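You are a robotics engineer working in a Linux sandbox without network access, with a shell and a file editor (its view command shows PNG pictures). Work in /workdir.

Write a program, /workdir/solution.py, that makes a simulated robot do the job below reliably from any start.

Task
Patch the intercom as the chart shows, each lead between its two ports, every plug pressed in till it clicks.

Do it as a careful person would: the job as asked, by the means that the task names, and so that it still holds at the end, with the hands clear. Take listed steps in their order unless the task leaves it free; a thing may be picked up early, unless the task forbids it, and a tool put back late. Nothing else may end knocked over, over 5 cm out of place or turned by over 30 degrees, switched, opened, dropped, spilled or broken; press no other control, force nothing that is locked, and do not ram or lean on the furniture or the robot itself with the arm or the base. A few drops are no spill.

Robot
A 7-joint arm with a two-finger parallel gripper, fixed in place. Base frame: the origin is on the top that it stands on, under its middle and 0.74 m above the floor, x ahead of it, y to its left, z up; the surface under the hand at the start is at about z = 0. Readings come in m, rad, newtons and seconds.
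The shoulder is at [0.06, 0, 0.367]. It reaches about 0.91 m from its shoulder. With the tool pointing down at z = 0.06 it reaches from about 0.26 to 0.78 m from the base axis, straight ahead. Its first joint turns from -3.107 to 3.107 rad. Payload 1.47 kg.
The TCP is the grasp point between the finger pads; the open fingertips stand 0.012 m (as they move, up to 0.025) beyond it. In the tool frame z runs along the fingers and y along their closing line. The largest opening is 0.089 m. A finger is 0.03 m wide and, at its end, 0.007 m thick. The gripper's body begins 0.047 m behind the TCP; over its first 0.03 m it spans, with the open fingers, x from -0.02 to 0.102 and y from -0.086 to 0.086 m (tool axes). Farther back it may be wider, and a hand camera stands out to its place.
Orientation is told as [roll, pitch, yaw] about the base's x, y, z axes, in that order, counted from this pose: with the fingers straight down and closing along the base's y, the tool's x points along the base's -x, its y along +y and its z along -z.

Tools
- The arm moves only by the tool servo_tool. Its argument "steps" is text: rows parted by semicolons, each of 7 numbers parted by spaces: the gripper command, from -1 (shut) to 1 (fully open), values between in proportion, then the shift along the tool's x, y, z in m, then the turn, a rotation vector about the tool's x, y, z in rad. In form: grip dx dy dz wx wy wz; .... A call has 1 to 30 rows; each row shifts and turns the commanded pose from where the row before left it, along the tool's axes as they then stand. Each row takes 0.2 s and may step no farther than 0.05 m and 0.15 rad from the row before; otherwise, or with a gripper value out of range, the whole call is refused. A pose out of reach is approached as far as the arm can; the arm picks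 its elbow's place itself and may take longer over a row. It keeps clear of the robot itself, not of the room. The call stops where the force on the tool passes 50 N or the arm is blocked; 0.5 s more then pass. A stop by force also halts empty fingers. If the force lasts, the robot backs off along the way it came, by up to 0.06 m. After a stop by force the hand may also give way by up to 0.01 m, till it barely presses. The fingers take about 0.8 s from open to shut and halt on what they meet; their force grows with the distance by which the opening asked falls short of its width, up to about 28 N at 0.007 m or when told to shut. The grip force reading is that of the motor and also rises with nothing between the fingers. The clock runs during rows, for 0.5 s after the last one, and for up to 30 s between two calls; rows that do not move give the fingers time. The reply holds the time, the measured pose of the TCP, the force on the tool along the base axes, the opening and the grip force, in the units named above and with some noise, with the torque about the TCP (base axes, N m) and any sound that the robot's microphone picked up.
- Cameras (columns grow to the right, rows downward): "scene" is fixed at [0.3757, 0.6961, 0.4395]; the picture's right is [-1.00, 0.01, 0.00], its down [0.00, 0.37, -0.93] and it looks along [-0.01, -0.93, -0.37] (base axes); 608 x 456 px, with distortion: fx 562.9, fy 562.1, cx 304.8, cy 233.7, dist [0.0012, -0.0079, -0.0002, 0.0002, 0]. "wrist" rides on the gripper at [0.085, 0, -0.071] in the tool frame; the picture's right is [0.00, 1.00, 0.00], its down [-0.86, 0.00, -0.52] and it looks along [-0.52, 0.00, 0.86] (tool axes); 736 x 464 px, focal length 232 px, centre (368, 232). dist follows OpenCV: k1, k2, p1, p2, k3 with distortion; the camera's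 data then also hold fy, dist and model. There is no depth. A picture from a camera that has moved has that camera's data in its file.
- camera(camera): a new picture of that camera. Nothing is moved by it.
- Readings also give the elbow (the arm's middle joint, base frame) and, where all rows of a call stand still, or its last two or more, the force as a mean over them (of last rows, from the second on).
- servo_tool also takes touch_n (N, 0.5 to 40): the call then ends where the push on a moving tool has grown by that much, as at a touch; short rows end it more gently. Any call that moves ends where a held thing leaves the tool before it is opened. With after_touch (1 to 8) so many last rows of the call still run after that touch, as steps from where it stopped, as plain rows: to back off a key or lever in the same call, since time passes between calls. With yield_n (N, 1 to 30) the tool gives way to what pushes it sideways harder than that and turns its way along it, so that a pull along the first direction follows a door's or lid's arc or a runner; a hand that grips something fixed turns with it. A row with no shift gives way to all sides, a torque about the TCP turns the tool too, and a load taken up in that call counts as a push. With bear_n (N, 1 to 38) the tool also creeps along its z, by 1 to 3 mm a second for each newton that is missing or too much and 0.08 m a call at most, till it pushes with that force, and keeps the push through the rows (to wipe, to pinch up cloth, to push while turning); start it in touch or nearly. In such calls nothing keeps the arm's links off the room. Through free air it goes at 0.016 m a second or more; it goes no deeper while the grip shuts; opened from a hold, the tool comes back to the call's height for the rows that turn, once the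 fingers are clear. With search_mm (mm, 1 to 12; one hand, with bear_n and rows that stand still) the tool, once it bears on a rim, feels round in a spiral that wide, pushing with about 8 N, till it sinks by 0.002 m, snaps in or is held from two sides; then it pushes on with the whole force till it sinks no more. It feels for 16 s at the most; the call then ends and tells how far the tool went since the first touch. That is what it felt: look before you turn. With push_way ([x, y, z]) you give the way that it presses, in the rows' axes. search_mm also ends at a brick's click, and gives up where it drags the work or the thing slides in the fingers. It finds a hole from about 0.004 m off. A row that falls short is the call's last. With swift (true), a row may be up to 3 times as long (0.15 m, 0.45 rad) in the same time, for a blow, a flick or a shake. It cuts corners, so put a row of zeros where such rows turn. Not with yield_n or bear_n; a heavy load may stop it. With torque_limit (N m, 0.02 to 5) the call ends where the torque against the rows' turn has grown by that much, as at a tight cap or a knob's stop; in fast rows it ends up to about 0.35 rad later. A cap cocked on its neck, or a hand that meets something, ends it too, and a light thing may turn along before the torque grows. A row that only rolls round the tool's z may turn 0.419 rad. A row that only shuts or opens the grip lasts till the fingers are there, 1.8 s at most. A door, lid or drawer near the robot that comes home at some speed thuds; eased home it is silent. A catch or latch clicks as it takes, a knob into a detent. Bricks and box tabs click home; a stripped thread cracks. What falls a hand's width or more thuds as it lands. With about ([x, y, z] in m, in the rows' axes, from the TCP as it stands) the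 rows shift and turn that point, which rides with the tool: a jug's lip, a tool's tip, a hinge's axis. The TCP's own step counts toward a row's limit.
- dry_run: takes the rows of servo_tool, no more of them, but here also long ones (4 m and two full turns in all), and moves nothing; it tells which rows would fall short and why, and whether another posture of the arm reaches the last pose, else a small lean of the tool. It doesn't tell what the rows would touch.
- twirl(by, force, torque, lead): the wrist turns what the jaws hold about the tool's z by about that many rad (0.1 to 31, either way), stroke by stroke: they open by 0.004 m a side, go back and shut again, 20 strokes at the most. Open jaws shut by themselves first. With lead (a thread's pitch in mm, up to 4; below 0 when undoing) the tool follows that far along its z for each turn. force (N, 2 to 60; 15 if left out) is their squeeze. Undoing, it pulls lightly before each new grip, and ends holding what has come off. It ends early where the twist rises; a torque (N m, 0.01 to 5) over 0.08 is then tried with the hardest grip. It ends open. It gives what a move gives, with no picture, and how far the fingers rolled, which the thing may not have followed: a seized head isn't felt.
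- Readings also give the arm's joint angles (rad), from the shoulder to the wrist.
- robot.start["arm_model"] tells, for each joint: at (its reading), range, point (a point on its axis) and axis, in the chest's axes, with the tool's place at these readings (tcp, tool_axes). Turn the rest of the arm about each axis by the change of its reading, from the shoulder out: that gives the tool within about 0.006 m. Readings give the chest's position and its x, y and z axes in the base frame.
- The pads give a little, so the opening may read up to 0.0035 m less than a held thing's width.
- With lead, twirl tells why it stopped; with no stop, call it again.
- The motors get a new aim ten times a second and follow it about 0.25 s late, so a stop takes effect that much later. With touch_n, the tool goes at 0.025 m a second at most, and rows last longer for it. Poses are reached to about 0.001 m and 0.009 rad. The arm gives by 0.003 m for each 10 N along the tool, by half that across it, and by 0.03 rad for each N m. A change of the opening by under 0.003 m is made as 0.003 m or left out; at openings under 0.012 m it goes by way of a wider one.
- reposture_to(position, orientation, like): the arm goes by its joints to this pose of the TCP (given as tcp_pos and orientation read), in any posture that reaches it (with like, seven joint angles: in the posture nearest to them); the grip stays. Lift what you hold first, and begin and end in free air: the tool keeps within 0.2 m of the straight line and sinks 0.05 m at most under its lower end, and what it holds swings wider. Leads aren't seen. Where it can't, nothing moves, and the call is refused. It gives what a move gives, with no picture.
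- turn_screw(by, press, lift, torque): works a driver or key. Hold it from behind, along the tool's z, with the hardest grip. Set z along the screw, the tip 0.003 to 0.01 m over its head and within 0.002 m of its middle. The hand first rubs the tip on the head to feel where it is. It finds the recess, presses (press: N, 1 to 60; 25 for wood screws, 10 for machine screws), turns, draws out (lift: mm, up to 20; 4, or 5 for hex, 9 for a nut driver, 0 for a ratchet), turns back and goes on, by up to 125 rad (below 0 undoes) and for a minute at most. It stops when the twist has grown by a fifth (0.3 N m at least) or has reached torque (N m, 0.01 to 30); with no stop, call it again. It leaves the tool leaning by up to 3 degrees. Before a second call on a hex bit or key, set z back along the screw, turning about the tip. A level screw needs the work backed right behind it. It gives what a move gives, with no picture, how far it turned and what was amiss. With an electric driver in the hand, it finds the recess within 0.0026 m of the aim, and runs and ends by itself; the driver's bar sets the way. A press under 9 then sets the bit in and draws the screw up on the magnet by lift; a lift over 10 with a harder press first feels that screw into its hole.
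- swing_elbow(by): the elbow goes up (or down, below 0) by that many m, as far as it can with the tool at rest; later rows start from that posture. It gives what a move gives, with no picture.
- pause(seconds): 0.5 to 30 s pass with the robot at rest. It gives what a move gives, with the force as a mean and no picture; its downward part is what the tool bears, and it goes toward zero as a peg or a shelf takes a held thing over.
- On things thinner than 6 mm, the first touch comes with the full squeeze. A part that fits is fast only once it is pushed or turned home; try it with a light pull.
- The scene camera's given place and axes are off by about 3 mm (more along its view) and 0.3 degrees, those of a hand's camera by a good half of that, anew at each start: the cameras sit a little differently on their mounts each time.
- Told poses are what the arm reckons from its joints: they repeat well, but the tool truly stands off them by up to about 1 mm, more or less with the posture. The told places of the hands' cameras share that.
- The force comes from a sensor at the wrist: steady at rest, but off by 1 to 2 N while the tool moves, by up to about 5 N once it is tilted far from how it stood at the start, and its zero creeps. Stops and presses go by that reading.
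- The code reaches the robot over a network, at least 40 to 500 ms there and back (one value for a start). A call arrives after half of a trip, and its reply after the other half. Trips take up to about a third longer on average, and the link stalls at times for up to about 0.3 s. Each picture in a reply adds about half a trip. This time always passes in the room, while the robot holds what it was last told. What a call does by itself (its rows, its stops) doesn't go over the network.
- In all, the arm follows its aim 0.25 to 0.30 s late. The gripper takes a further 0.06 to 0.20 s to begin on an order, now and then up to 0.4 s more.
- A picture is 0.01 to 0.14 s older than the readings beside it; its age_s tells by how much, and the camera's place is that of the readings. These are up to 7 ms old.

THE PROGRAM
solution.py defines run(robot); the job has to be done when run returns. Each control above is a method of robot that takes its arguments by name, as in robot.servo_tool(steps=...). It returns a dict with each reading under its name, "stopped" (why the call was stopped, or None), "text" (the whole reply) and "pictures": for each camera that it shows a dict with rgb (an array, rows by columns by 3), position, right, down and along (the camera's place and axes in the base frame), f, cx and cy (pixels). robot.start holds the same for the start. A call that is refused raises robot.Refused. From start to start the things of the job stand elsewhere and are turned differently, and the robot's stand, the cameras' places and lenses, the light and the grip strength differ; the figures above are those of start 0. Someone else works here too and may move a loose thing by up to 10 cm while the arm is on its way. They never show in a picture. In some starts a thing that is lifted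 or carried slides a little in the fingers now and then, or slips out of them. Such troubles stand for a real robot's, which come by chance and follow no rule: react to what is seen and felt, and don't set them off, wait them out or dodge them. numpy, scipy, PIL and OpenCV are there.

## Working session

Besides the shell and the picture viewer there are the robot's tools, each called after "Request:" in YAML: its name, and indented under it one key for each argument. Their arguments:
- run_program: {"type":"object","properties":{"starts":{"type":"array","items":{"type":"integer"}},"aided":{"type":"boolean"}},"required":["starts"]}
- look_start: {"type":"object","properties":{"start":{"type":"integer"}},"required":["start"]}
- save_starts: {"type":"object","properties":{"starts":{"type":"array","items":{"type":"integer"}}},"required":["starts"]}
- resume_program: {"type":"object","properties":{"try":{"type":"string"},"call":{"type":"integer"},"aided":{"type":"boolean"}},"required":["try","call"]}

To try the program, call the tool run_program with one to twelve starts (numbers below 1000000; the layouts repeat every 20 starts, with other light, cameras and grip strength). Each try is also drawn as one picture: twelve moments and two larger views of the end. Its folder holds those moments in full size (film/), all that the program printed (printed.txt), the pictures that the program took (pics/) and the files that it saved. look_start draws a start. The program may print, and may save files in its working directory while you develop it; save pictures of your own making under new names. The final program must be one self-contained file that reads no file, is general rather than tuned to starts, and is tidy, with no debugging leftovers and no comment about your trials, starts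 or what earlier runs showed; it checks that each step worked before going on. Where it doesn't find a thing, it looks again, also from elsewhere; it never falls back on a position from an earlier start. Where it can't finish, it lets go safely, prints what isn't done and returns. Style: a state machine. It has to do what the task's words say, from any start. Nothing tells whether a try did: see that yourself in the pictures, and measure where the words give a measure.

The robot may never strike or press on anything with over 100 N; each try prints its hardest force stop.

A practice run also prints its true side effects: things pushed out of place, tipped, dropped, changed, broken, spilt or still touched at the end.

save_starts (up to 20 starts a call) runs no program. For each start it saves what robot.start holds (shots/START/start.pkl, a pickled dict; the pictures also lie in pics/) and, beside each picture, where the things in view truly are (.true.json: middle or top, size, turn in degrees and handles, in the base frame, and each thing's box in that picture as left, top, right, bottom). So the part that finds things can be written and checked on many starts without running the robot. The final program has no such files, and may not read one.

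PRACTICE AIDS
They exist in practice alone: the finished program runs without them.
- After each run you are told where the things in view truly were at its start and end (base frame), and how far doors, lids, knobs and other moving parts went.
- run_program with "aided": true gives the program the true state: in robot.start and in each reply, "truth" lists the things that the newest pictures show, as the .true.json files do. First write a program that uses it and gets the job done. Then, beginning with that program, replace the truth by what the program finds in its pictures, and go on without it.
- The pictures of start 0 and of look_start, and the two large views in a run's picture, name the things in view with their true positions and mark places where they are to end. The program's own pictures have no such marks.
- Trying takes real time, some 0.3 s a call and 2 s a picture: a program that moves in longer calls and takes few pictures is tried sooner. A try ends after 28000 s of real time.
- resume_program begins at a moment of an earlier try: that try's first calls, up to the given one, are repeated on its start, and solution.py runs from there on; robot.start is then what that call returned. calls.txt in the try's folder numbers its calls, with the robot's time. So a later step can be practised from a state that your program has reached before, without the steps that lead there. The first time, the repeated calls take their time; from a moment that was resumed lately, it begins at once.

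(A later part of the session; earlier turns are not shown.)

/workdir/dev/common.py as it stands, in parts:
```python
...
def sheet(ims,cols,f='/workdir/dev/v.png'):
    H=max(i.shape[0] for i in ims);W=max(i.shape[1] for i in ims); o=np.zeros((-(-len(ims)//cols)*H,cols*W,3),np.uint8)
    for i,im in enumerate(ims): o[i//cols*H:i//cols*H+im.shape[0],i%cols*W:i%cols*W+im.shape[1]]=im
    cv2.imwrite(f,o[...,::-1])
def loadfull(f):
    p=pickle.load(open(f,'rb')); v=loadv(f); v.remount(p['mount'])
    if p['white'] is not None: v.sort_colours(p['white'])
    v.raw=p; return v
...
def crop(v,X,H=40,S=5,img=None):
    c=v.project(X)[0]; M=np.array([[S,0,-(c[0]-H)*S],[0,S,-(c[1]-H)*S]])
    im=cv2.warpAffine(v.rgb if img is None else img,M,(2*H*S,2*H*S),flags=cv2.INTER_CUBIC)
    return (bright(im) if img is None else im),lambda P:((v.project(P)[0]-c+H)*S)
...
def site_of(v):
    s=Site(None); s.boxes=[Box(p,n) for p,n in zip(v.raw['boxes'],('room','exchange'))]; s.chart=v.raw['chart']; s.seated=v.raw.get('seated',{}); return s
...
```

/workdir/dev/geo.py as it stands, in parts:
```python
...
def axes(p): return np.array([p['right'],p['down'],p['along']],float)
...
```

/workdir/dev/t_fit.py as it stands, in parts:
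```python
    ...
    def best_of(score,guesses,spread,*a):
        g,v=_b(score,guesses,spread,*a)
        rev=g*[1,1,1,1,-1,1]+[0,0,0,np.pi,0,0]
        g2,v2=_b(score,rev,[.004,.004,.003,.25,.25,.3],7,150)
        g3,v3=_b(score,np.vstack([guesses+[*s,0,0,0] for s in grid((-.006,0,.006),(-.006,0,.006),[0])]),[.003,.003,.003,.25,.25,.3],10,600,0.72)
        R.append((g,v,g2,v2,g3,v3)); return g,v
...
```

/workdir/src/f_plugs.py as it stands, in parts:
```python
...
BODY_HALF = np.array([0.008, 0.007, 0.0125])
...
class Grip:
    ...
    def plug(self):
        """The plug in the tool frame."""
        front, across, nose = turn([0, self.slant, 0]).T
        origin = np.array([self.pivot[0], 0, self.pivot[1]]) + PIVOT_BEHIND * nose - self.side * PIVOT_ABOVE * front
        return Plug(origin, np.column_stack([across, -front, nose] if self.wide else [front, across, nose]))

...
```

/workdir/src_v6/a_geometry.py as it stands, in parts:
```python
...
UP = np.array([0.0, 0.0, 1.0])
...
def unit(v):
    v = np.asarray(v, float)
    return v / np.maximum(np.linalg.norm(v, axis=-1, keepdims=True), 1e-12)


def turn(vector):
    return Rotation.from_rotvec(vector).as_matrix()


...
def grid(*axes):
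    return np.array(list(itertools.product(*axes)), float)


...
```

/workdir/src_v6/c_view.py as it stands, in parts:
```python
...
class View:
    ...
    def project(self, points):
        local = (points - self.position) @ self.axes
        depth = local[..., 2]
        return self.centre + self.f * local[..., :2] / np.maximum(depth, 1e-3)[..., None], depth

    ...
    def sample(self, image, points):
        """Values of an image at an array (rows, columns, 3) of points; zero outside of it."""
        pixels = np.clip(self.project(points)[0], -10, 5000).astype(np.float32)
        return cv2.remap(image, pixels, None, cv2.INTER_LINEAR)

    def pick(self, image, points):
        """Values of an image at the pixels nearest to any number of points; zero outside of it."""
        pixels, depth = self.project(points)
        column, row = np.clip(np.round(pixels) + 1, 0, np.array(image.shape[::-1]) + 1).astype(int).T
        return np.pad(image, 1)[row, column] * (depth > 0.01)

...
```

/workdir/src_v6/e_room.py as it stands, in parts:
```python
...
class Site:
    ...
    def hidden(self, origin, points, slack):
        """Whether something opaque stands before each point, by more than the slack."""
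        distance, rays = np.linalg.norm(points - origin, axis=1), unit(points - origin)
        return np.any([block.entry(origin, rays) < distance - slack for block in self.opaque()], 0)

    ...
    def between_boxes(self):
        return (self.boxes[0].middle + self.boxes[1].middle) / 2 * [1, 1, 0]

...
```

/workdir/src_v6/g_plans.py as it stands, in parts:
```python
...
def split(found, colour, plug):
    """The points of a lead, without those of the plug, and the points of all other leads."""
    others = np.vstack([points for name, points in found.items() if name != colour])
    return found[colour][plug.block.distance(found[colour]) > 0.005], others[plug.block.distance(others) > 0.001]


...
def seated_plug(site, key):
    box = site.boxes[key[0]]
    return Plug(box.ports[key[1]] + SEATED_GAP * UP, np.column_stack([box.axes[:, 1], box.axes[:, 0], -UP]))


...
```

```bash
cd /workdir && cat dev/common.py; cat src/e_room.py; grep -n "def seated_plug" -A8 src/*.py; grep -n "def seatings" -A22 src/g_plans.py; sed -n 1,40p src/d_site.py
```

```text
import sys,pickle,time,glob,os
exec(''.join(open(f).read() for f in sorted(glob.glob('/workdir/src/[a-y]_*.py'))))
np.set_printoptions(precision=3,suppress=True,linewidth=200)
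def loadv(f):
    p=pickle.load(open(f,'rb')); r=p['read']
    v=View(p,np.array(r['tcp_pos']),Rotation.from_euler('xyz',r['orientation']).as_matrix()@TOOL_AT_ZERO,r['gripper_width']); v.truth=p['truth']; return v
S12=(0,1,2,3,4,5,8,9,10,13,17,19)
PAINT={'red':(255,0,0),'orange':(255,128,0),'yellow':(255,255,0),'green':(0,255,0),'blue':(0,80,255)}
def paint(v): return np.clip(sum(v.colour[k][...,None]*np.array(c) for k,c in PAINT.items())+0.2*v.grey[...,None],0,255).astype(np.uint8)
def bright(im): return cv2.convertScaleAbs(im,alpha=min(2.2,235/np.percentile(im,97)))
def sheet(ims,cols,f='/workdir/dev/v.png'):
    H=max(i.shape[0] for i in ims);W=max(i.shape[1] for i in ims); o=np.zeros((-(-len(ims)//cols)*H,cols*W,3),np.uint8)
    for i,im in enumerate(ims): o[i//cols*H:i//cols*H+im.shape[0],i%cols*W:i%cols*W+im.shape[1]]=im
    cv2.imwrite(f,o[...,::-1])
def loadfull(f):
    p=pickle.load(open(f,'rb')); v=loadv(f); v.remount(p['mount'])
    if p['white'] is not None: v.sort_colours(p['white'])
    v.raw=p; return v
def true_plugs(truth,col):
    out=[]
    for t in truth or []:
        if t['name']==col+' plug':
            y=np.radians(t['yaw']-90); ti=np.radians(t['tilt']); n=np.sin(ti)*heading(y)-np.cos(ti)*UP
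            out.append((np.array(t['centre'])+0.0105*n,n))
    return out
def crop(v,X,H=40,S=5,img=None):
    c=v.project(X)[0]; M=np.array([[S,0,-(c[0]-H)*S],[0,S,-(c[1]-H)*S]])
    im=cv2.warpAffine(v.rgb if img is None else img,M,(2*H*S,2*H*S),flags=cv2.INTER_CUBIC)
    return (bright(im) if img is None else im),lambda P:((v.project(P)[0]-c+H)*S)
def hull(im,uv,col): cv2.polylines(im,[cv2.convexHull((uv*16).astype(np.int32))],True,col,1,cv2.LINE_AA,4)
def site_of(v):
    s=Site(None); s.boxes=[Box(p,n) for p,n in zip(v.raw['boxes'],('room','exchange'))]; s.chart=v.raw['chart']; s.seated=v.raw.get('seated',{}); return s
def draw_plug(im,pr,p,col=(255,255,255)):
    hull(im,pr(p.origin+grid((-.008,.008),(-.007,.007),(-.025,0))@p.axes.T),col); hull(im,pr(p.origin+grid((-.00585,.00585),(-.004,.004),(.014,0))@p.axes.T),(0,255,255))
def pics(run,*ns): return [loadfull(glob.glob(f'/workdir/runs/{run}/{n:03d}_*.pkl')[0]) for n in ns]
def full_site(run,v):
    s=site_of(v); n=int(run.split('start')[1])%20; s.chain=Chain(pickle.load(open(f'/workdir/shots/{n}/start.pkl','rb'))); return s
def dots(im,uv,col):
    for u in uv: cv2.circle(im,tuple(np.round(u).astype(int).tolist()),1,col,-1)
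# ------------------------------------------------------------------------- what the hand must avoid

STAND = [Block([-0.105, 0.043, 0.085], np.eye(3), [0.245, 0.174, 0.015]),
         Block([0.03, 0, 0.035], np.eye(3), [0.11, 0.08, 0.035])]
WALL_BEHIND = 0.33
LOOKING_OPENING = 0.03
CABLE_LENGTH = 0.30
# Half sizes of the space over the boxes that cables take: most of them, and their standing loops too.
CABLES, LOOPS = (0.13, 0.16, 0.115), (0.15, 0.2, 0.17)
# High postures for detours; a joint given as nan goes on as it would without the detour.
DRAWN_IN = np.array([np.nan, -0.49, 0, 2.46, 0, 1.17, np.nan])
UPPER_ARM_UPRIGHT = np.array([np.nan, 0, np.nan, 1.9, 0, 1.2, np.nan])


class Site:
    """The table and what stands on it, as far as it is known."""

    def __init__(self, chain):
        self.chain, self.boxes, self.chart = chain, [], None
        self.seated = {}

    def chart_blocks(self):
        if self.chart is None:
            return []
        foot, axes = self.chart * [1, 1, 0], turn(self.chart[2] * UP)
        return [Block(foot + axes @ on_chart(0, 0.152), axes @ turn([0, CHART_LEAN, 0]), [0.002, 0.21, 0.153]),
                Block(foot + axes @ [0.097, 0, 0], axes, [0.097, 0.21, 0.003])]

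    def opaque(self):
        return self.boxes + STAND + self.chart_blocks()[:1]

    def first_hit(self, origin, rays):
        """How far along each ray it meets the table or something opaque."""
        table = origin[2] / np.maximum(-rays[:, 2], 1e-3)
        return np.minimum.reduce([table] + [block.entry(origin, rays) for block in self.opaque()])

    def hidden(self, origin, points, slack):
        """Whether something opaque stands before each point, by more than the slack."""
        distance, rays = np.linalg.norm(points - origin, axis=1), unit(points - origin)
        return np.any([block.entry(origin, rays) < distance - slack for block in self.opaque()], 0)

    def seated_blocks(self, colour=None):
        return [Block(self.boxes[b].ports[port], self.boxes[b].axes, [0.007, 0.008, 0.038])
                for (b, port), lead in self.seated.items() if colour in (None, lead)]

    def tall_things(self):
        """Blocks that the arm's links could touch, each with a margin."""
        if self.chart is None:
            return [(Block([0, 0, 0], np.eye(3), [2, 2, 0.27]), 0)]
        exchange = self.boxes[1]
        wall = Block(exchange.point([WALL_BEHIND + 0.2, 0, 0]), exchange.axes, [0.2, 1.5, 1.5])
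        return [(self.chart_blocks()[0], 0.007), (wall, 0.005)]

    def obstacles(self, above=None):
        """Blocks with margins; with `above`, also that space over the boxes and a layer over the table."""
        found = self.tall_things() + [(block, 0.003) for block in STAND + self.chart_blocks()[1:]]
        found.append((Block(self.chain.foot + 0.27 * UP, np.eye(3), [0, 0, 0.15]), 0.066))
        for box in self.boxes:
            found += [(box, 0), (Block(box.middle * [1, 1, 0], box.axes, [0.012, 0.156, 0.007]), 0)]
        found += [(block, 0) for block in self.seated_blocks()]
        if above:
            found.append((Block([0, 0, 0], np.eye(3), [2, 2, 0.04]), 0))
            if self.boxes:
                found.append((Block(self.between_boxes(), self.boxes[0].axes, above if self.seated else (*CABLES[:2], 0.065)), 0))
        return found

    def between_boxes(self):
        return (self.boxes[0].middle + self.boxes[1].middle) / 2 * [1, 1, 0]

    def clearance(self, positions, tools, cloud, above=None):
        """For each pose of the tool, how much room is left beyond the margins."""
        local, margins = cloud
        points = positions[:, None] + local @ tools.transpose(0, 2, 1)
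        room = (points[..., 2] - np.maximum(margins - 0.002, 0)).min(1) + 0.0003
        for block, margin in self.obstacles(above):
            near = block.distance(points[:, ::8]).min(1) < margin + 0.09
            if near.any():
                room[near] = np.minimum(room[near], (block.distance(points[near]) - margins).min(1) - margin)
        return room

    def links_clear(self, joints, spare):
        """Whether the forearm and the wrist keep off everything, for rows of the joints' places."""
        links = np.stack([joints[:, 5], joints[:, 6], (joints[:, 3] + 2 * joints[:, 5]) / 3], 1)
        return np.all([block.distance(links).min(1) > min(margin, 0.035) + spare for block, margin in self.obstacles()], 0)

    def reachable(self, positions, tools, spare=0.04):
        """Whether the arm reaches each pose with its links clear, and its joint angles there."""
        angles, room, joints = self.chain.inverse(positions, tools)
        return (room > spare) & self.links_clear(joints, 0.06), angles

    def levels(self, pose, cloud, above=CABLES):
        """The heights, from the pose's own up, at which the hand over it is clear of the cables."""
        heights = pose[0][2] + np.arange(0, 0.3, 0.01)
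        positions = np.array([[*pose[0][:2], height] for height in heights])
        return heights[self.clearance(positions, np.tile(pose[1], (len(heights), 1, 1)), cloud, above) > -0.001]

    def swing_is_clear(self, postures, cloud, above=CABLES):
        """Whether nothing is in the way of the joints going evenly from each posture to the next."""
        angles = np.vstack([np.linspace(a, b, 2 + int(np.abs((b - a) * [3, 3, 2, 2, 1, 1, 1]).max() / 0.15))
                            for a, b in zip(postures, postures[1:])])
        positions, tools, joints, _ = self.chain.forward(angles)
        allowed = min(self.clearance(positions[:1], tools[:1], cloud)[0], 0) - 0.006
        return self.links_clear(joints[1:], 0.045).all() and self.clearance(positions, tools, cloud, above).min() > allowed

    def swing(self, start, goal, above):
        """Postures that take the empty hand from a posture to a pose or to over it, and where they end; or None."""
        cloud = hand_cloud(LOOKING_OPENING)
        poses = [at_height(goal, height) for height in self.levels(goal, cloud, above)[:17:4]]
        good, ends = self.reachable(*stacked(poses), 0.02) if poses else ([], [])
        detours = [(), ((DRAWN_IN, 0.5),), ((DRAWN_IN, 0), (DRAWN_IN, 1)), ((UPPER_ARM_UPRIGHT, 0),)]
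        for _, index, number in sorted((index + 2.5 * number, index, number) for index in np.flatnonzero(good) for number in range(4)):
            postures = [np.where(np.isnan(shape), start + t * (ends[index] - start), shape) for shape, t in detours[number]]
            if self.swing_is_clear([start, *postures, ends[index]], cloud, above):
                return [*postures, ends[index]], poses[index]
        return None

    def crossing(self, start, goal, sweep, bulge):
        """Poses along an arc round the robot, with the hand turning by `sweep`."""
        (a, a_axes), (b, b_axes), foot = start, goal, self.chain.foot
        yaws = yaw_of(a_axes), yaw_of(b_axes)
        leans = [turn_between(pointing_down(yaw), axes) for yaw, axes in zip(yaws, (a_axes, b_axes))]
        polar = np.array([[np.linalg.norm((p - foot)[:2]), bearing(p - foot), p[2]] for p in (a, b)])
        count = 2 + int(max((np.linalg.norm(b - a) + 2 * abs(bulge)) / 0.03, abs(sweep) / 0.125,
                            np.linalg.norm(leans[1] - leans[0]) / 0.125))
        poses = []
        for t in np.linspace(0, 1, count)[1:]:
            radius, angle, z = polar[0] + t * (polar[1] - polar[0])
            poses.append((foot + (radius + bulge * np.sin(np.pi * t)) * heading(angle) + z * UP,
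                          pointing_down(yaws[0] + t * sweep) @ turn(leans[0] + t * (leans[1] - leans[0]))))
        return poses

    def carriage(self, start, goal, cloud, last_joint, tether, extra_height, above):
        """Poses that take what is held up from start and across to over the goal without a touch, or None.

        A tether (a point and a length) keeps the way low where a cable would be drawn taut."""
        def reined(pose):
            if tether is None:
                return pose
            spare = max(tether[1], np.linalg.norm(lifted[0] - tether[0])) ** 2 - np.sum((pose[0] - tether[0])[:2] ** 2)
            return at_height(pose, min(pose[0][2], tether[0][2] + np.sqrt(spare) if spare > 0 else 0))

        short, lifted = wrap(yaw_of(goal[1]) - yaw_of(start[1])), at_height(start, start[0][2] + 0.03)
        upright = start[0], pointing_down(yaw_of(start[1]))
        ways = grid((0, 0.03, 0.06, 0.1, 0.15, 0.22), (short, short - np.copysign(2 * np.pi, short)), (0, 0.06, -0.08), (0, 1))
        lowest = [self.levels(pose, cloud)[:1] for pose in (upright, start, goal)]
        for more, sweep, bulge, leaning in ways[np.argsort(np.abs(ways) @ [1, 0.01, 0.5, 0.07])]:
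            if not len(lowest[int(leaning)]) or not len(lowest[2]):
                continue
            heights = np.array([max(lowest[int(leaning)][0], lifted[0][2]), lowest[2][0]]) + extra_height
            heights = np.maximum(heights, heights.min() + more)
            top = at_height(start if leaning else upright, heights[0])
            rise = self.crossing(lifted, reined(top), 0, 0)
            across = [reined(pose) for pose in self.crossing(top, at_height(goal, heights[1]), sweep, bulge)]
            if self.clearance(*stacked(across), cloud, above).min() < -0.003 or self.clearance(*stacked(rise), cloud).min() < -0.003:
                continue
            good, angles = self.reachable(*stacked(rise + across), -0.09)
            if good.all() and np.abs(np.diff(angles[:, 6], prepend=last_joint)).max() < 2.5:
                return [lifted] + rise + across
        return None

    def viewpoints(self, target, distance, half_size, now, earlier=(), toward=None, yaw=None):
        """Poses of the tool from which the camera sees the target past the fingers, the best first."""
        yaw, free = (yaw_of(now[1]), True) if yaw is None else (yaw, False)
        options = grid(np.radians(np.arange(0, 360, 30)), np.radians([36, 24, 8]),
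                       yaw + np.radians([0, -30, 30, -60, 60, -90, 90, -135, 135, 180]), [1, 1.15, 1.35, 1.6, 2])
        azimuth, off, yaws, factor = options.T
        sight = np.column_stack([np.sin(off) * np.cos(yaw + azimuth), np.sin(off) * np.sin(yaw + azimuth), np.cos(off)])
        ahead = np.arctan2(-sight[:, 0] * np.cos(yaws) - sight[:, 1] * np.sin(yaws), sight[:, 2])
        leeway = np.maximum(0.4 - half_size / (distance * factor), 0)
        lean = np.clip(0, -ahead - 0.19 - leeway, -ahead - 0.19 + leeway)
        tools = turn(yaws[:, None] * UP) @ turn(lean[:, None] * [0, 1, 0]) @ pointing_down(0)
        cameras = target + sight * distance * factor[:, None]
        positions = cameras - tools @ [0.085, 0, -0.071]
        cost = 1.5 * (factor - 1) + 0.3 * np.abs(yaws - yaw) + 0.3 * np.abs(lean) - 0.6 * off
        cost += 0.5 * np.linalg.norm(positions - now[0], axis=1)
        cost += 0.1 * free * np.abs(self.chain.roll(positions, tools) - self.chain.roll(*now))
        for position in earlier:
            cost += 2.0 * np.maximum(0, 1 - np.arccos(np.clip(sight @ unit(position - target), -1, 1))) ** 2
        if toward is not None:
            cost += 3.0 * np.linalg.norm(sight - toward, axis=1)
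        for block in self.opaque():
            cost += 2.0 * np.isfinite(block.entry(target + 0.006 * sight, sight))
        cloud, order = hand_cloud(LOOKING_OPENING), np.argsort(cost)
        for chunk in np.array_split(order, len(order) // 60):
            chunk = chunk[self.clearance(positions[chunk], tools[chunk], cloud, LOOPS) > 0]
            if len(chunk):
                for index in chunk[self.reachable(positions[chunk], tools[chunk], 0.12)[0]]:
                    yield positions[index], tools[index]


src/g_plans.py:164:def seated_plug(site, key):
src/g_plans.py-165-    box = site.boxes[key[0]]
src/g_plans.py-166-    return Plug(box.ports[key[1]] + SEATED_GAP * UP, np.column_stack([box.axes[:, 1], box.axes[:, 0], -UP]))
src/g_plans.py-167-
src/g_plans.py-168-
src/g_plans.py-169-def seating_pose(site, key, grip, yaw):
src/g_plans.py-170-    """The tool's pose at which the held plug is home in a port."""
src/g_plans.py-171-    axes = pointing_down(yaw, grip.slant)
src/g_plans.py-172-    return seated_plug(site, key).origin - axes @ grip.plug().origin, axes
175:def seatings(site, key, grip, slants=UPRIGHT_SLANTS):
176-    """The (slant, yaw) at which the hand can bring a plug home in a port, the most upright first."""
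177-    yaws = site.boxes[key[0]].pose[2] + np.array([0, np.pi]) + (0 if grip.wide else np.pi / 2)
178-    options = list(itertools.product(slants, yaws))
179-    positions, tools = stacked(seating_pose(site, key, grip.at(slant), yaw) for slant, yaw in options)
180-    good = np.all([site.clearance(positions + up * UP, tools, hand_cloud(0.024)) >= 0 for up in (0, 0.03, 0.07)], 0)
181-    for up in (-0.006, 0.04, 0.12):
182-        good &= site.reachable(positions + up * UP, tools, 0.03)[0]
183-    return list(itertools.compress(options, good))
184-
185-
186-class Pivot:
187-    """A place on a box's wall against which the hand turns the plug in its fingers, from one slant to another.
188-
189-    The hand leans over the box while the plug would otherwise meet the wall too squarely; `last` is the plug's angle
190-    to the wall in the end."""
191-
192-    def __init__(self, spot, inward, first, goal, last):
193-        self.spot, self.inward, self.side = spot, inward, np.sign(first - goal)
194-        first, goal = self.side * first, self.side * goal
195-        self.slants = goal, max(first - 0.4, goal + 0.1)
196-        self.leans = goal - last, max(goal - last, first - FLATTEST_AT_WALL)
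197-
# -------------------------------------------------------------------------------- the two port boxes

ROW_SPACING = 0.14
PORT_OFFSETS = np.array([0.10, 0.05, 0.0, -0.05, -0.10])


class Box(Block):
    """A port box. Its x points away from the robot, its y along the row of ports to the left."""

    def __init__(self, pose, name):
        depth, self.height = {"room": (0.09, 0.030), "exchange": (0.10, 0.055)}[name]
        super().__init__([pose[0], pose[1], self.height / 2], turn(pose[2] * UP), [depth / 2, 0.135, self.height / 2])
        self.pose, self.name = np.array(pose, float), name
        self.ports = self.point([[0, y, self.height / 2] for y in PORT_OFFSETS])

    def lid(self, view, image, cell, reach):
        """The top as seen from above, far side up, `reach` (along x, y) either way from its middle."""
        size = tuple(2 * int(round(r / cell)) + 1 for r in reach[::-1])
        corner = self.point([reach[0], reach[1], self.height / 2])
        return view.flatten(image, corner, -cell * self.axes[:, 1], -cell * self.axes[:, 0], size)


def placed(poses, points):
    """Points given in a frame on the table, for each row (x, y, yaw) of poses of that frame."""
    c, s = np.cos(poses[:, 2:3]), np.sin(poses[:, 2:3])
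    x, y, z = np.asarray(points, float).T
    return np.stack([poses[:, :1] + c * x - s * y, poses[:, 1:2] + s * x + c * y, z + 0 * c], -1)


def find_boxes(views):
    """Rough poses of the pale box and the dark one behind it, told by the row of holes, or None."""
    cell, size, corner = 0.003, (380, 560), np.array([-0.3, -0.84, 0.03])
    plane = (corner, cell * heading(0), cell * heading(np.pi / 2), size)
    levels = [np.log(view.grey + 8) for view in views]
    seen = np.array([view.flatten(view.clear, *plane) > 0.99 for view in views])
    flat = np.array([view.flatten(level, *plane) for view, level in zip(views, levels)])
    dips = np.array([cv2.morphologyEx(image, cv2.MORPH_BLACKHAT, np.ones((7, 7))) for image in flat])
    share = (seen / np.maximum(seen.sum(0), 1)).astype(np.float32)
    dip = cv2.GaussianBlur((np.minimum(dips, 0.9) * share).sum(0), (0, 0), 1.0)
    level = cv2.blur((flat * share).sum(0), (11, 11))
```

```bash
cd /workdir && sed -n 1,165p src/g_plans.py; for r in runs/03[124]_start*; do echo $r $(ls $r | grep -c inspect); done
```

```text
# -------------------------------------------------------------------------------------------- plans

GRIP_DEPTH = 0.017
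SHALLOWEST_GRIP, DEEPEST_GRIP = 0.0225, 0.007
DETOUR_COST = 2.0
SEATED_GAP = 0.0015
UPRIGHT_SLANTS = (0.04, -0.04, 0.1, -0.1, 0.16, -0.16, 0.22, -0.22, 0.28, -0.28, 0.34, -0.34, 0.4)
WALL_BITE = 0.010
FLATTEST_AT_WALL = 1.15


class Grasp:
    """A way to take hold: the tool's pose and the opening on the way there.

    On a plug, `grip` is the grip to expect. On its cable, the plug is `trailing` far off, along the way `toward`,
    and the fingertips may have to go `deeper`, till they touch a lid."""

    def __init__(self, position, axes, opening, grip=None):
        self.pose, self.opening, self.grip = (position, axes), opening, grip
        self.plug = self.spot = self.toward = None
        self.trailing = self.deeper = 0.0
        self.near = position - 0.035 * axes[:, 2], axes
        self.hover = self.near[0] + 0.03 * UP, axes


def feasible(site, grasps):
    """Whether the hand can come down to each grasp and rise from it again."""
    positions, tools = stacked(grasp.pose for grasp in grasps)
    good = np.ones(len(grasps), bool)
    for opening in {grasp.opening for grasp in grasps}:
        for back, up in ((0, 0), (0.015, 0), (0.035, 0), (0.035, 0.03), (0.035, 0.08), (0, 0.04), (0, 0.09)):
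            rows = np.flatnonzero(good & [grasp.opening == opening for grasp in grasps])
            if len(rows):
                good[rows] = site.clearance(positions[rows] - back * tools[rows, :, 2] + up * UP, tools[rows], hand_cloud(opening)) >= 0
    for back, up in ((0, 0), (0.035, 0.03), (0, 0.1)):
        rows = np.flatnonzero(good)
        if len(rows):
            good[rows] = site.reachable(positions[rows] - back * tools[rows, :, 2] + up * UP, tools[rows], 0.06)[0]
    return good


def practicable(site, options):
    """The cheapest of the (cost, grasp) options that are feasible."""
    options, found = sorted(options, key=lambda option: option[0]), []
    for first in range(0, len(options), 100):
        if len(found) < 25:
            chunk = options[first:first + 100]
            found += itertools.compress(chunk, feasible(site, [grasp for _, grasp in chunk]))
    return found


def in_the_way(grasp, own, others):
    """The cost of the points of leads that would be under a finger or caught between the two."""
    count = 0
    for points, free, weight in ((own, 0.007, 1), (others, 0, 2)):
        x, y, z = ((points - grasp.pose[0]) @ grasp.pose[1]).T
        count += weight * np.sum((np.abs(x) < FINGER_HALF_WIDTH + 0.002) & (z < FINGER_REACH + 0.002) & (z > -0.04)
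                                 & (np.abs(y) < grasp.opening / 2 + 0.008) & (np.abs(y) >= free))
    return min(0.1 * count, 1.5) + 0.004 * count


def split(found, colour, plug):
    """The points of a lead, without those of the plug, and the points of all other leads."""
    others = np.vstack([points for name, points in found.items() if name != colour])
    return found[colour][plug.block.distance(found[colour]) > 0.005], others[plug.block.distance(others) > 0.001]


def plug_grasps(site, key, plug, own, others):
    """Grasps from above on the rear of a plug's body, each with its cost; dear if the plug cannot go on to its port from it.

    The fingers square up a skew or a roll as they shut, or else when the plug is turned in them."""
    @functools.lru_cache
    def seats(pivot, wide, side):
        return bool(seatings(site, key, Grip((pivot, GRIP_DEPTH), 0, wide, side)))

    options = []
    for yaw, lean, tilt in grid(bearing(plug.nose) + np.arange(32) * np.pi / 16, (0, -0.3, 0.3, -0.55, 0.55), (0, -0.15, 0.15, -0.3, 0.3)):
        axes = pointing_down(yaw, lean) @ turn([tilt, 0, 0])
        (ahead, skew, down), faces = plug.nose @ axes, np.abs(axes[:, 1] @ plug.axes[:, :2])
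        if abs(skew) > 0.21:
            continue
        slant, side, wide = np.arctan2(ahead, down), 1 if ahead > 0 else -1, bool(faces[0] > faces[1])
        pivot = side * np.clip(0.006 + 0.03 * side * lean, -0.01, 0.01)
        grip = Grip((pivot, GRIP_DEPTH), slant, wide, side)
        cost = 1.5 * abs(skew) + 0.8 * faces.min() + abs(tilt) + 0.5 * abs(lean) + 3 * max(abs(slant) - 1.6, 0)
        cost += 0.05 * abs(site.chain.roll(plug.middle, axes)) + DETOUR_COST * (not seats(pivot, wide, side))
        for opening, shallower in grid((0.03, 0.023), (0, 0.002, 0.004, 0.006)):
            held = grip.moved(shallower * UP)
            grasp = Grasp(plug.middle - axes @ held.plug().middle, axes, opening, held)
            grasp.spot = plug.middle
            flimsy = 80 * shallower + DETOUR_COST * (held.pivot[1] > SHALLOWEST_GRIP and seats(pivot, wide, side))
            options.append((cost + 35 * (0.03 - opening) + flimsy + in_the_way(grasp, own, others), grasp))
    return practicable(site, options)


def pinch(site, point, axes, opening, depth):
    """The grasp with the fingertips `depth` below a point of a cable, or down on what it lies on."""
    under = [box.height for box in site.boxes if point[2] > box.height and box.distance(point * [1, 1, 0] + box.height * UP) < 0.012]
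    corner = axes @ [-np.clip(10 * axes[2, 0], -1, 1) * (FINGER_HALF_WIDTH - 0.005), 0, FINGER_REACH]
    floor = (max(under) + 0.002 if under else 0) + 0.0003 + abs(axes[2, 1]) * (opening / 2 + 0.007)
    grasp = Grasp(np.array([*point[:2], max(point[2] - depth, floor) + 0.005 * abs(axes[2, 0])]) - corner, axes, opening)
    grasp.deeper = 0.0017 * (bool(under) and floor > point[2] - depth)
    return grasp


def cable_grasps(site, colour, plug, own, others):
    """Grasps on a plug's cable, by which it can be drawn elsewhere; each with its cost."""
    manners = np.vstack([grid((0, -0.3, 0.3, -0.55, 0.55), [0], [0]), grid((-0.55, 0, 0.55), (-0.6, 0.6), [0]), grid([0], [0], (-0.3, 0.3))])
    options = []
    for point, length, way in along_cable(plug, own):
        piece = own[np.linalg.norm(own - point, axis=1) < 0.011]
        rooted = any(block.distance(point) < 0.04 and point[2] > block.middle[2] + 0.02 for block in site.seated_blocks(colour))
        if len(piece) < 6 or not 0.008 < length < 0.19 or rooted:
            continue
        spread, ways = np.linalg.eigh(np.cov(piece.T))
        along = ways[:, 2] * np.copysign(1, ways[:, 2] @ way)
        for yaw, (lean, skew, tilt) in itertools.product(bearing(along) + np.array([0, np.pi]), manners):
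            axes = pointing_down(yaw + skew, lean) @ turn([tilt, 0, 0])
            if spread[2] < 2.5 * spread[1] or abs(along @ axes[:, 2]) > 0.75 or tilt and point[2] < 0.012:
                continue
            for opening, depth, extra in ((0.024, 0.01, 0), (0.015, 0.005, 0.3)):
                grasp = pinch(site, piece.mean(0), axes, opening, depth)
                grasp.spot, grasp.toward, grasp.trailing = point, along, length
                options.append((DETOUR_COST + 1.5 + extra + axes[2, 2] + 0.5 * abs(skew) + 9 * abs(length - 0.02)
                                + 0.05 * abs(site.chain.roll(*grasp.pose)) + in_the_way(grasp, own, others), grasp))
    return practicable(site, options)


def resting_places(site, views, now, trailing, port, tail, length, reach, earlier):
    """Poses at which what is held could be laid, so that the plug, `trailing` further on, is on open table; each with its cost.

    They head more or less away from `tail`, where the cable comes from: about `length` from it and at most `reach`.
    Places where the plug was laid earlier are dearer."""
    radius, angle, aside = grid(np.arange(0.2, 0.62, 0.025), np.arange(-2.0, 2.0, 0.07), (0, -0.7, 0.7, -1.4, 1.4)).T
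    spots = site.chain.foot + np.column_stack([radius * np.cos(angle), radius * np.sin(angle), np.full(len(angle), BODY_HALF[1])])
    away = (spots - tail) * [1, 1, 0]
    yaws, apart = np.arctan2(away[:, 1], away[:, 0]) + aside, np.linalg.norm(away, axis=1)
    ends = spots + 0.8 * trailing * np.column_stack([np.cos(yaws), np.sin(yaws), 0 * yaws])
    solid = site.boxes + STAND + site.chart_blocks() + [Block(site.between_boxes(), site.boxes[0].axes, [0.1, 0.135, 1])]
    room = np.min([block.distance(ends * [1, 1, 0] + min(block.middle[2], 0.1) * UP) for block in solid], 0)
    costs = 0.6 * np.linalg.norm(spots - now.middle, axis=1) + 0.4 * np.linalg.norm(ends - port, axis=1)
    costs += 0.3 * busy(views, site, ends, 0.045) + 1.5 * np.maximum(length - apart, 0) + 2 * np.maximum(0.1 - room, 0)
    costs += 1.5 * np.maximum(0.3 - np.linalg.norm(ends - site.chain.foot, axis=1), 0)
    costs += 1.5 * np.maximum(0.2 - np.abs((ends - site.between_boxes()) @ site.boxes[0].axes[:, 1]), 0)
    costs += 0.06 * np.abs(aside) + 0.03 * np.abs(wrap(yaws - bearing(now.nose)))
    costs += sum(0.3 * np.maximum(1 - np.linalg.norm(ends - other, axis=1) / 0.15, 0) for other in earlier)
    for index in np.flatnonzero((room > 0.04) & (apart < reach) & (np.linalg.norm(spots - port, axis=1) < 0.5)):
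        axes = lying_axes(yaws[index])
        yield costs[index], Plug(spots[index] - BODY_MIDDLE * axes[:, 2], axes)


def laying_poses(site, held, trailing, places):
    """Poses of the tool with what it holds a little over the cheapest (cost, place) that it gets to, and as level as can be."""
    forward = np.sign(held.nose[0]) if abs(held.nose[0]) > 0.3 else 1
    lean = forward * np.clip(np.arccos(held.nose[2]) - np.pi / 2, -0.5, 0.3)
    height = 0.003 + 0.4 * trailing - (cloud_with(held)[0] @ pointing_down(0, lean)[2]).min()
    options = []
    for cost, place in sorted(places, key=lambda option: option[0])[:800]:
        axes = pointing_down(bearing(forward * place.nose), lean)
        options.append((cost, Grasp(*at_height((place.middle - axes @ held.middle, axes), height), LOOKING_OPENING)))
    return [at_height(grasp.pose, height + 0.008) for _, grasp in practicable(site, options)[:24:3]]


def seated_plug(site, key):
    box = site.boxes[key[0]]
runs/031_start0 4
runs/031_start10 4
runs/031_start11 4
runs/031_start6 0
runs/032_start2 8
runs/032_start3 8
runs/032_start5 4
runs/032_start7 4
runs/034_start12 4
runs/034_start13 12
runs/034_start14 8
runs/034_start15 16
runs/034_start16 12
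runs/034_start18 4
runs/034_start19 0
runs/034_start8 4
```

```bash
cd /workdir && cat > dev/t_iv.py <<'EOF'
exec(open('/workdir/dev/common.py').read())
run=sys.argv[1]
V=[loadfull(f) for f in sorted(glob.glob(f'/workdir/runs/{run}/*inspect*.pkl'))[-4:]]
ims=[]
for v in V:
    s=site_of(v); im,pr=crop(v,s.between_boxes()+.06*UP,H=130,S=3); ims.append(im)
sheet(ims,2)
EOF
python3 dev/t_iv.py 034_start13
```

```text
(no output)
```

View /workdir/dev/v.png

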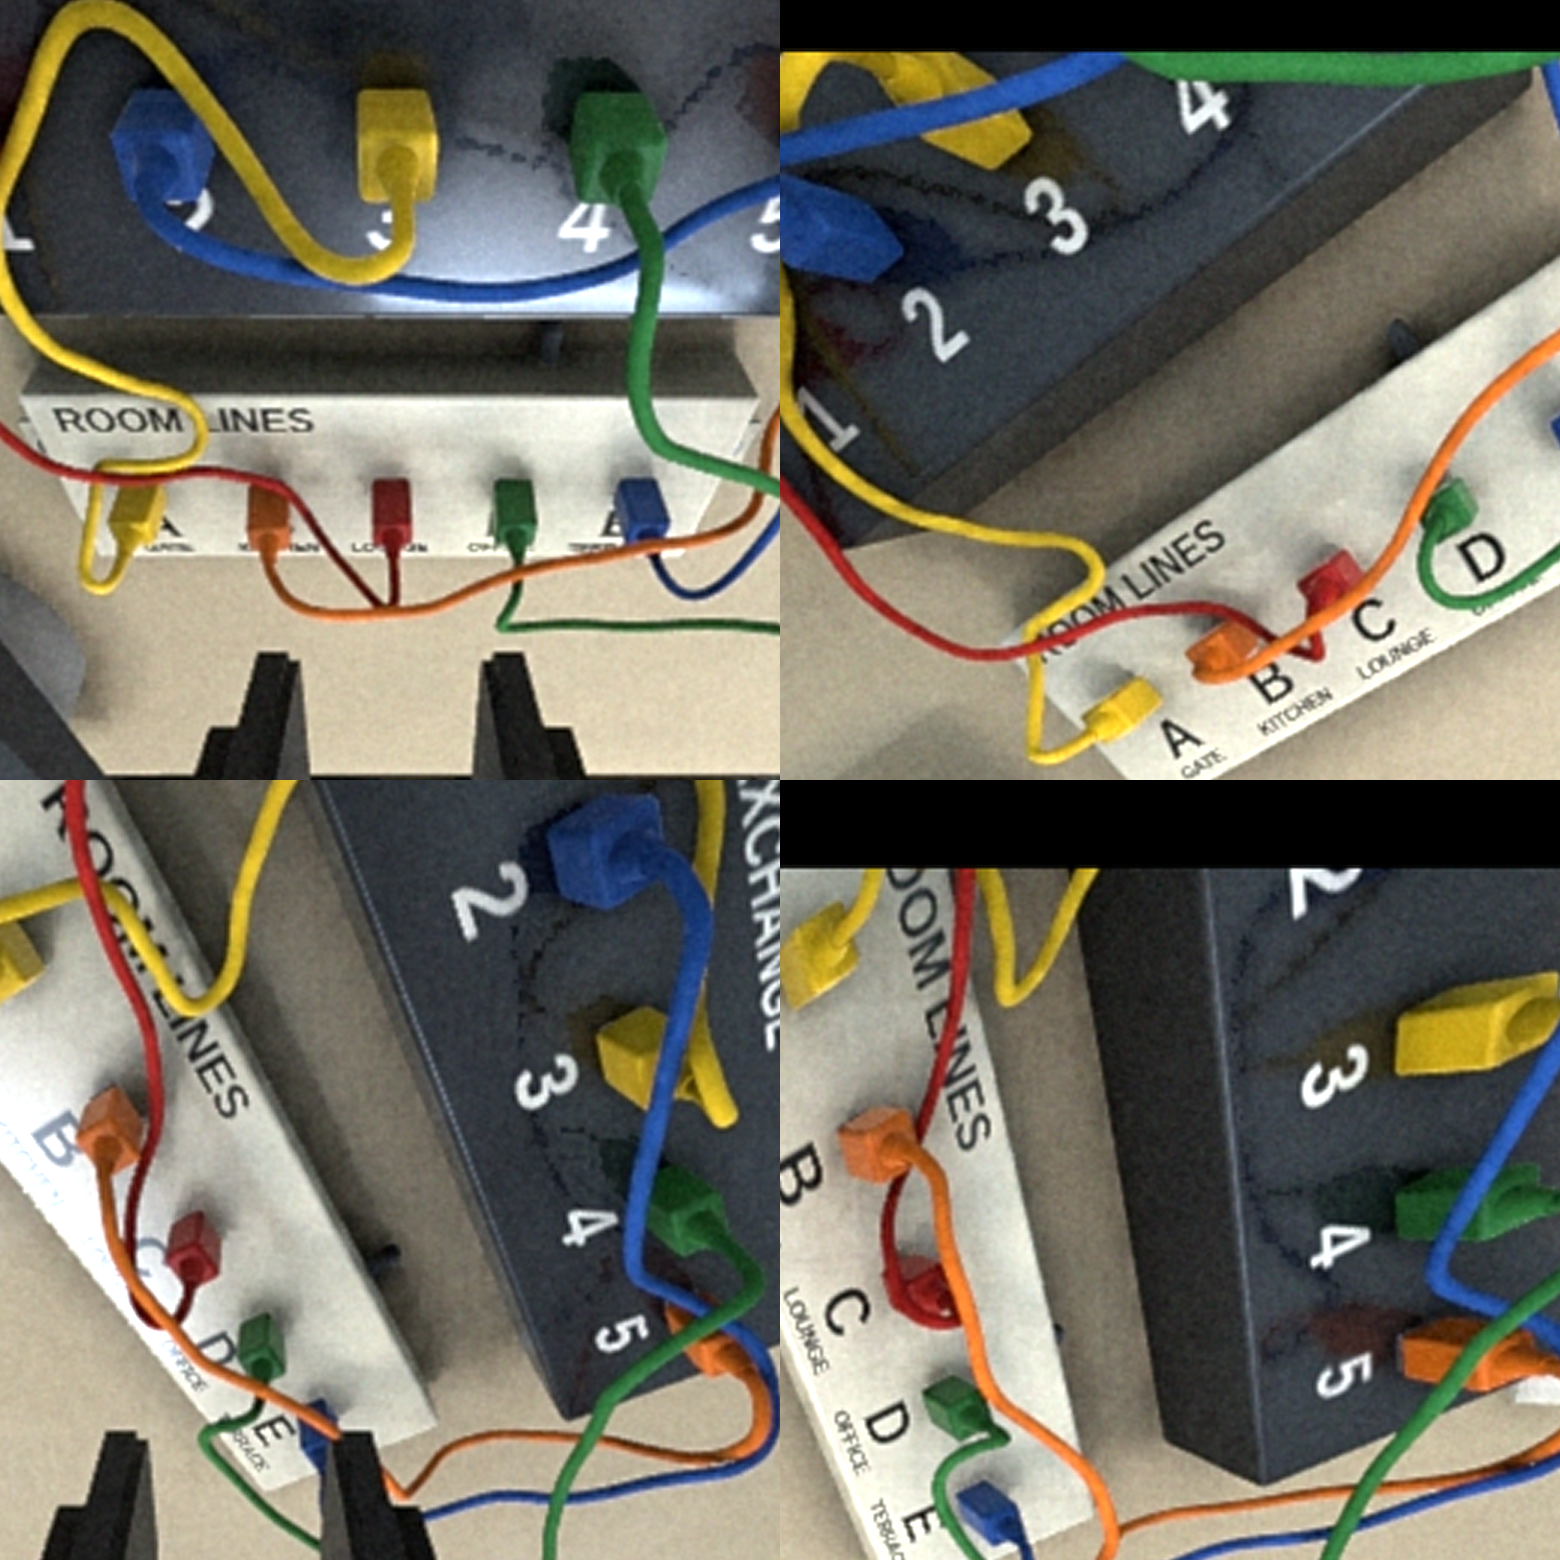

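```bash
cd /workdir && cat > dev/t_rise.py <<'EOF'
exec(open('/workdir/dev/common.py').read())
from multiprocessing import Pool
R=float(os.environ.get('R',0.0015)); DL=float(os.environ.get('DL',0.9)); PW=float(os.environ.get('PW',1))
def rise_seen(views,colour,plug,site):
    corners=BODY_HALF-R
    rims=[]
    for along in range(3):
        a,b=(along+1)%3,(along+2)%3
        for sa,sb,t in grid((-1,1),(-1,1),np.linspace(-0.8,0.8,5+2*(along==2))):
            p=np.zeros(3); p[along],p[a],p[b]=t,sa,sb
            rims.append((p*corners,np.eye(3)[along],sa*np.eye(3)[a],sb*np.eye(3)[b]))
    P,E,A,B=(np.array(x) for x in zip(*rims))
    sets=[]
    for view in views:
        pts=plug.middle+P@plug.axes.T; ray=unit(pts-view.position)@plug.axes
        out=unit(np.cross(ray,E)); out*=np.sign((out*(A+B)).sum(1))[:,None]
        keep=((out*A).sum(1)>0)&((out*B).sum(1)>0)&(view.pick(view.clear,pts)>0)&~site.hidden(view.position,pts,0.012)
        if keep.sum()<3: continue
        rgb=cv2.GaussianBlur(view.rgb,(0,0),0.5)
        near=cv2.dilate(view.colour[colour],np.ones((3,3)))
        chroma=(rgb.max(-1)-rgb.min(-1))
        img=chroma*np.minimum(1,2*view.colour[colour])
        inside=view.pick(img,plug.middle+0.6*P@plug.axes.T); level=max(np.percentile(inside,60),15)
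        img=np.minimum(img/level,1.0)**PW
        px=DL*view.project(plug.middle)[1]/view.f
        sets.append((view,img.astype(np.float32),(P+R*out)[keep],px*out[keep]))
    if not sets: return None
    throat=plug.origin+0.005*plug.nose
    def score(rows):
        rot=turn(np.column_stack([rows[:,3:5],0*rows[:,0]]))
        tot=0
        for view,img,p,d in sets:
            for s in(1,-1):
                q=plug.middle+(p-s*d)@plug.axes.T-throat
                tot=tot+s*view.sample(img,throat+rows[:,None,:3]+q@rot.transpose(0,2,1)).sum(1)
        n=sum(len(s[2]) for s in sets)
        return tot/n-0.02*(rows[:,:2]**2).sum(1)/0.001**2-0.3*(rows[:,3:]**2).sum(1)
    best,val=best_of(score,grid([0],[0],np.arange(0,0.008,0.001),(-.12,0,.12),(-.12,0,.12)),[.0005,.0005,.001,.06,.06],8,200)
    return best,val,sum(len(s[2]) for s in sets)
def job(fs):
    V=[loadfull(f) for f in fs]; s=site_of(V[0]); out=[]
    for key,col in s.seated.items():
        port=s.boxes[key[0]].ports[key[1]]; T=[t for v in V for t in v.truth or [] if t['name']==col+' plug' and np.linalg.norm((t['centre']-port)[:2])<.008]
        if not T: continue
        t=T[-1]; r=rise_seen(V,col,seated_plug(s,key),s)
        out.append((fs[0].split('/')[-2],col[0]+str(key[0]),(t['centre'][2]-port[2]-.012)*1000,t['tilt'],*( (r[0][2]*1000,np.degrees(np.linalg.norm(r[0][3:])),r[1],r[2],r[0][0]*1000,r[0][1]*1000) if r else (np.nan,)*6)))
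    return out
if __name__=='__main__':
    sets=[]
    for d in sorted(glob.glob('/workdir/runs/03[124]_start*')):
        F=sorted(glob.glob(d+'/*inspect*.pkl'))
        sets+=[F[i:i+4] for i in range(0,len(F)-3,4)]
    rows=sum(Pool(4).map(job,sets),[])
    A=np.array([r[2:] for r in rows]); e=A[:,2]-A[:,0]
    for b in '01':
        m=np.array([r[1][1]==b for r in rows]); print('box',b,m.sum(),'err mean %.2f sd %.2f'%(np.nanmean(e[m]),np.nanstd(e[m])),'tilt err sd %.1f'%np.nanstd((A[:,3]-A[:,1])[m]), [ '%s %.2f'%(c,np.nanmean(e[[r[1]==c+b for r in rows]])) for c in 'roygb'])
    if len(sys.argv)>1:
      for r,x in zip(rows,e):
        if r[2]>1.4 or not abs(x-np.nanmedian(e))<1.1 or r[6]<.3: print(r[:2],np.round(r[2:],2))
EOF
time python3 dev/t_rise.py v
```

```text
box 0 94 err mean 0.14 sd 1.39 tilt err sd 1.8 ['r -0.09', 'o -0.29', 'y -0.44', 'g 0.96', 'b 0.56']
box 1 97 err mean -0.72 sd 0.86 tilt err sd 0.9 ['r -1.00', 'o -1.31', 'y -0.76', 'g -0.60', 'b -0.01']
('031_start0', 'b0') [ 0.    0.   -1.58  0.79  0.48 28.   -0.36  0.59]
('031_start0', 'b1') [  0.     1.    -0.85   1.52   0.28 136.    -0.45  -0.16]
('031_start0', 'y0') [  0.     2.     0.73   6.38   0.41 136.     0.16  -0.26]
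('031_start10', 'y0') [ 1.    1.   -0.83  2.15  0.51 84.   -0.53  0.53]
('031_start10', 'r0') [  1.     1.     1.99   4.9    0.33 136.    -0.01   0.13]
('031_start10', 'o0') [  0.     0.    -1.69   0.26   0.39 121.    -0.36   0.28]
('031_start10', 'o1') [  2.     7.     0.65   6.26   0.47 111.    -0.04   0.2 ]
('031_start10', 'b0') [  3.     9.     4.47  10.81   0.41 136.     0.05   0.42]
('031_start10', 'b1') [  2.     4.     1.96   4.07   0.28 136.    -0.24  -0.08]
('031_start10', 'g0') [  1.     1.     2.34   4.83   0.28 136.     0.38   0.14]
('031_start10', 'g1') [  0.     2.    -2.06   1.91   0.39 136.    -0.21   0.35]
('031_start11', 'y0') [ 0.    3.   -2.44  3.3   0.69 56.   -0.69  0.42]
('031_start11', 'r1') [ 1.    3.    1.99  2.01  0.54 53.   -0.4  -0.71]
('031_start11', 'g0') [  0.     2.    -0.32   1.18   0.27 136.     0.31  -0.2 ]
('032_start2', 'g0') [  0.     1.    -0.56   3.35   0.29 136.    -0.54   0.19]
('032_start2', 'r0') [  2.     0.     0.46   0.93   0.32 136.    -0.65   0.31]
('032_start2', 'o1') [  0.     0.    -2.38   0.52   0.42 106.    -0.3   -0.  ]
('032_start3', 'y0') [ 0.    1.   -1.84  0.6   0.62 59.   -0.59  0.68]
('032_start3', 'r1') [ 1.    1.   -1.94  3.24  0.43 55.   -0.32 -0.39]
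('032_start3', 'r0') [  0.     1.     1.01   2.92   0.31 136.     0.31   0.15]
('032_start3', 'r0') [  0.     0.     0.74   1.16   0.39 136.     0.38   0.03]
('032_start3', 'g1') [  3.     4.     2.29   5.67   0.48 136.    -0.15  -0.62]
('032_start5', 'b0') [ 0.    3.    2.46  3.7   0.41 55.   -0.51 -0.31]
('032_start5', 'b1') [  0.     3.    -1.68   6.71   0.28 136.     0.14   0.1 ]
('032_start5', 'g1') [  0.     1.    -1.67   1.37   0.47 107.    -0.18   0.35]
('032_start5', 'g0') [  0.     1.    -1.69   2.28   0.31 136.     0.63  -0.13]
('032_start5', 'r1') [  1.     4.    -0.87   4.04   0.35 136.    -0.3   -0.11]
('032_start5', 'o1') [ 0.    1.   -2.87  1.55  0.35 27.   -0.2   0.47]
('032_start7', 'b0') [  1.     2.     2.04   1.69   0.32 123.    -0.32   0.01]
('032_start7', 'g0') [  0.     1.     2.27   3.37   0.32 136.    -0.06   0.22]
('034_start12', 'b0') [ 1.    2.   -0.65  2.61  0.36 89.   -0.67 -0.08]
('034_start12', 'g0') [  0.     1.     1.42   4.16   0.26 136.     0.23   0.2 ]
('034_start13', 'o0') [  2.     3.     1.96   4.94   0.42 136.     0.15  -0.01]
('034_start13', 'o1') [  2.     2.     1.     1.69   0.56 136.    -0.    -0.07]
('034_start13', 'o0') [  3.     6.     2.57   7.85   0.4  136.    -0.24  -0.34]
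('034_start13', 'o1') [  3.     5.     2.07   4.     0.44 102.    -0.12  -0.12]
('034_start13', 'b0') [  0.     0.     1.09   2.78   0.33 112.     0.19  -0.51]
('034_start13', 'g0') [  0.     2.     0.81   6.67   0.31 136.     0.02  -0.18]
('034_start14', 'r0') [  0.     2.     0.68   6.07   0.29 136.     0.17  -0.35]
('034_start14', 'b0') [  0.     0.     1.71   4.15   0.31 116.     0.2   -0.  ]
('034_start14', 'g0') [  0.     1.     6.25   7.11   0.23 136.     0.13  -0.12]
('034_start15', 'b0') [  0.     3.     0.81   7.66   0.29 136.     0.2   -0.03]
('034_start15', 'g0') [  0.     0.     3.58   5.26   0.2  136.     0.44  -0.11]
('034_start15', 'r1') [  0.     1.    -2.     1.17   0.42 102.    -0.05   0.01]
('034_start15', 'b0') [  0.     3.     2.22   9.59   0.32 136.     0.29  -0.17]
('034_start15', 'g0') [  0.     1.     0.62   5.73   0.26 136.     0.62  -0.08]
('034_start15', 'b0') [  0.     3.     2.18   4.66   0.28 136.     0.21   0.15]
('034_start15', 'g0') [  0.     1.     3.18   5.47   0.25 136.     0.25   0.03]
('034_start15', 'g0') [  0.     2.     0.87   5.95   0.23 136.     0.01  -0.06]
('034_start15', 'y0') [  0.     1.     2.72   5.45   0.33 136.     0.19  -0.14]
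('034_start15', 'o0') [  0.     1.     2.06   5.95   0.31 136.     0.18   0.18]
('034_start15', 'o1') [ 0.    2.   -3.16  3.29  0.56 34.    0.08 -0.11]
('034_start16', 'g0') [  1.     3.     1.9    2.92   0.35 136.     0.33   0.33]
('034_start16', 'y0') [  0.     0.     1.6    5.45   0.35 130.    -0.06   0.14]
('034_start16', 'y1') [  1.     2.    -1.03   3.99   0.23 136.    -0.12   0.29]
('034_start16', 'b0') [  0.     2.     0.82   3.29   0.37 136.     0.02   0.34]
('034_start16', 'g0') [  1.     3.     2.03   5.71   0.26 136.     0.02  -0.26]
('034_start16', 'y1') [  1.     3.    -0.32   3.17   0.26 131.    -0.07  -0.18]
('034_start16', 'o0') [  0.     2.     0.82   2.63   0.35 136.     0.31  -0.03]
('034_start16', 'o1') [  0.     2.    -1.95   1.88   0.44 117.    -0.15  -0.33]
('034_start18', 'y0') [ 0.    2.    1.17  3.69  0.49 60.   -0.39  0.04]
('034_start18', 'y1') [  2.     2.     1.53   2.1    0.48 134.    -0.08   0.06]
('034_start18', 'r1') [ 0.    1.   -1.7   0.98  0.61 34.   -0.12 -0.64]
('034_start18', 'o0') [  0.     0.     1.21   3.53   0.37 136.     0.09   0.26]
('034_start18', 'b0') [  0.     1.     1.67   3.73   0.36 136.     0.12   0.3 ]
('034_start8', 'y0') [ 0.    1.   -2.4   0.57  0.54 62.   -0.88 -0.43]
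('034_start8', 'r1') [ 1.    3.   -1.94  5.24  0.6  34.   -0.17  0.25]
('034_start8', 'o1') [  2.     3.     0.76   3.09   0.42 136.    -0.03   0.06]
('034_start8', 'b0') [  0.     1.     0.78   5.04   0.33 136.     0.08   0.09]
('034_start8', 'b1') [  0.     0.     1.55   1.77   0.28 110.    -0.04   0.06]
('034_start8', 'g0') [  0.     3.     0.86   5.38   0.33 136.    -0.05   0.04]
real	0m26.812s
user	0m50.488s
sys	0m0.918s
```

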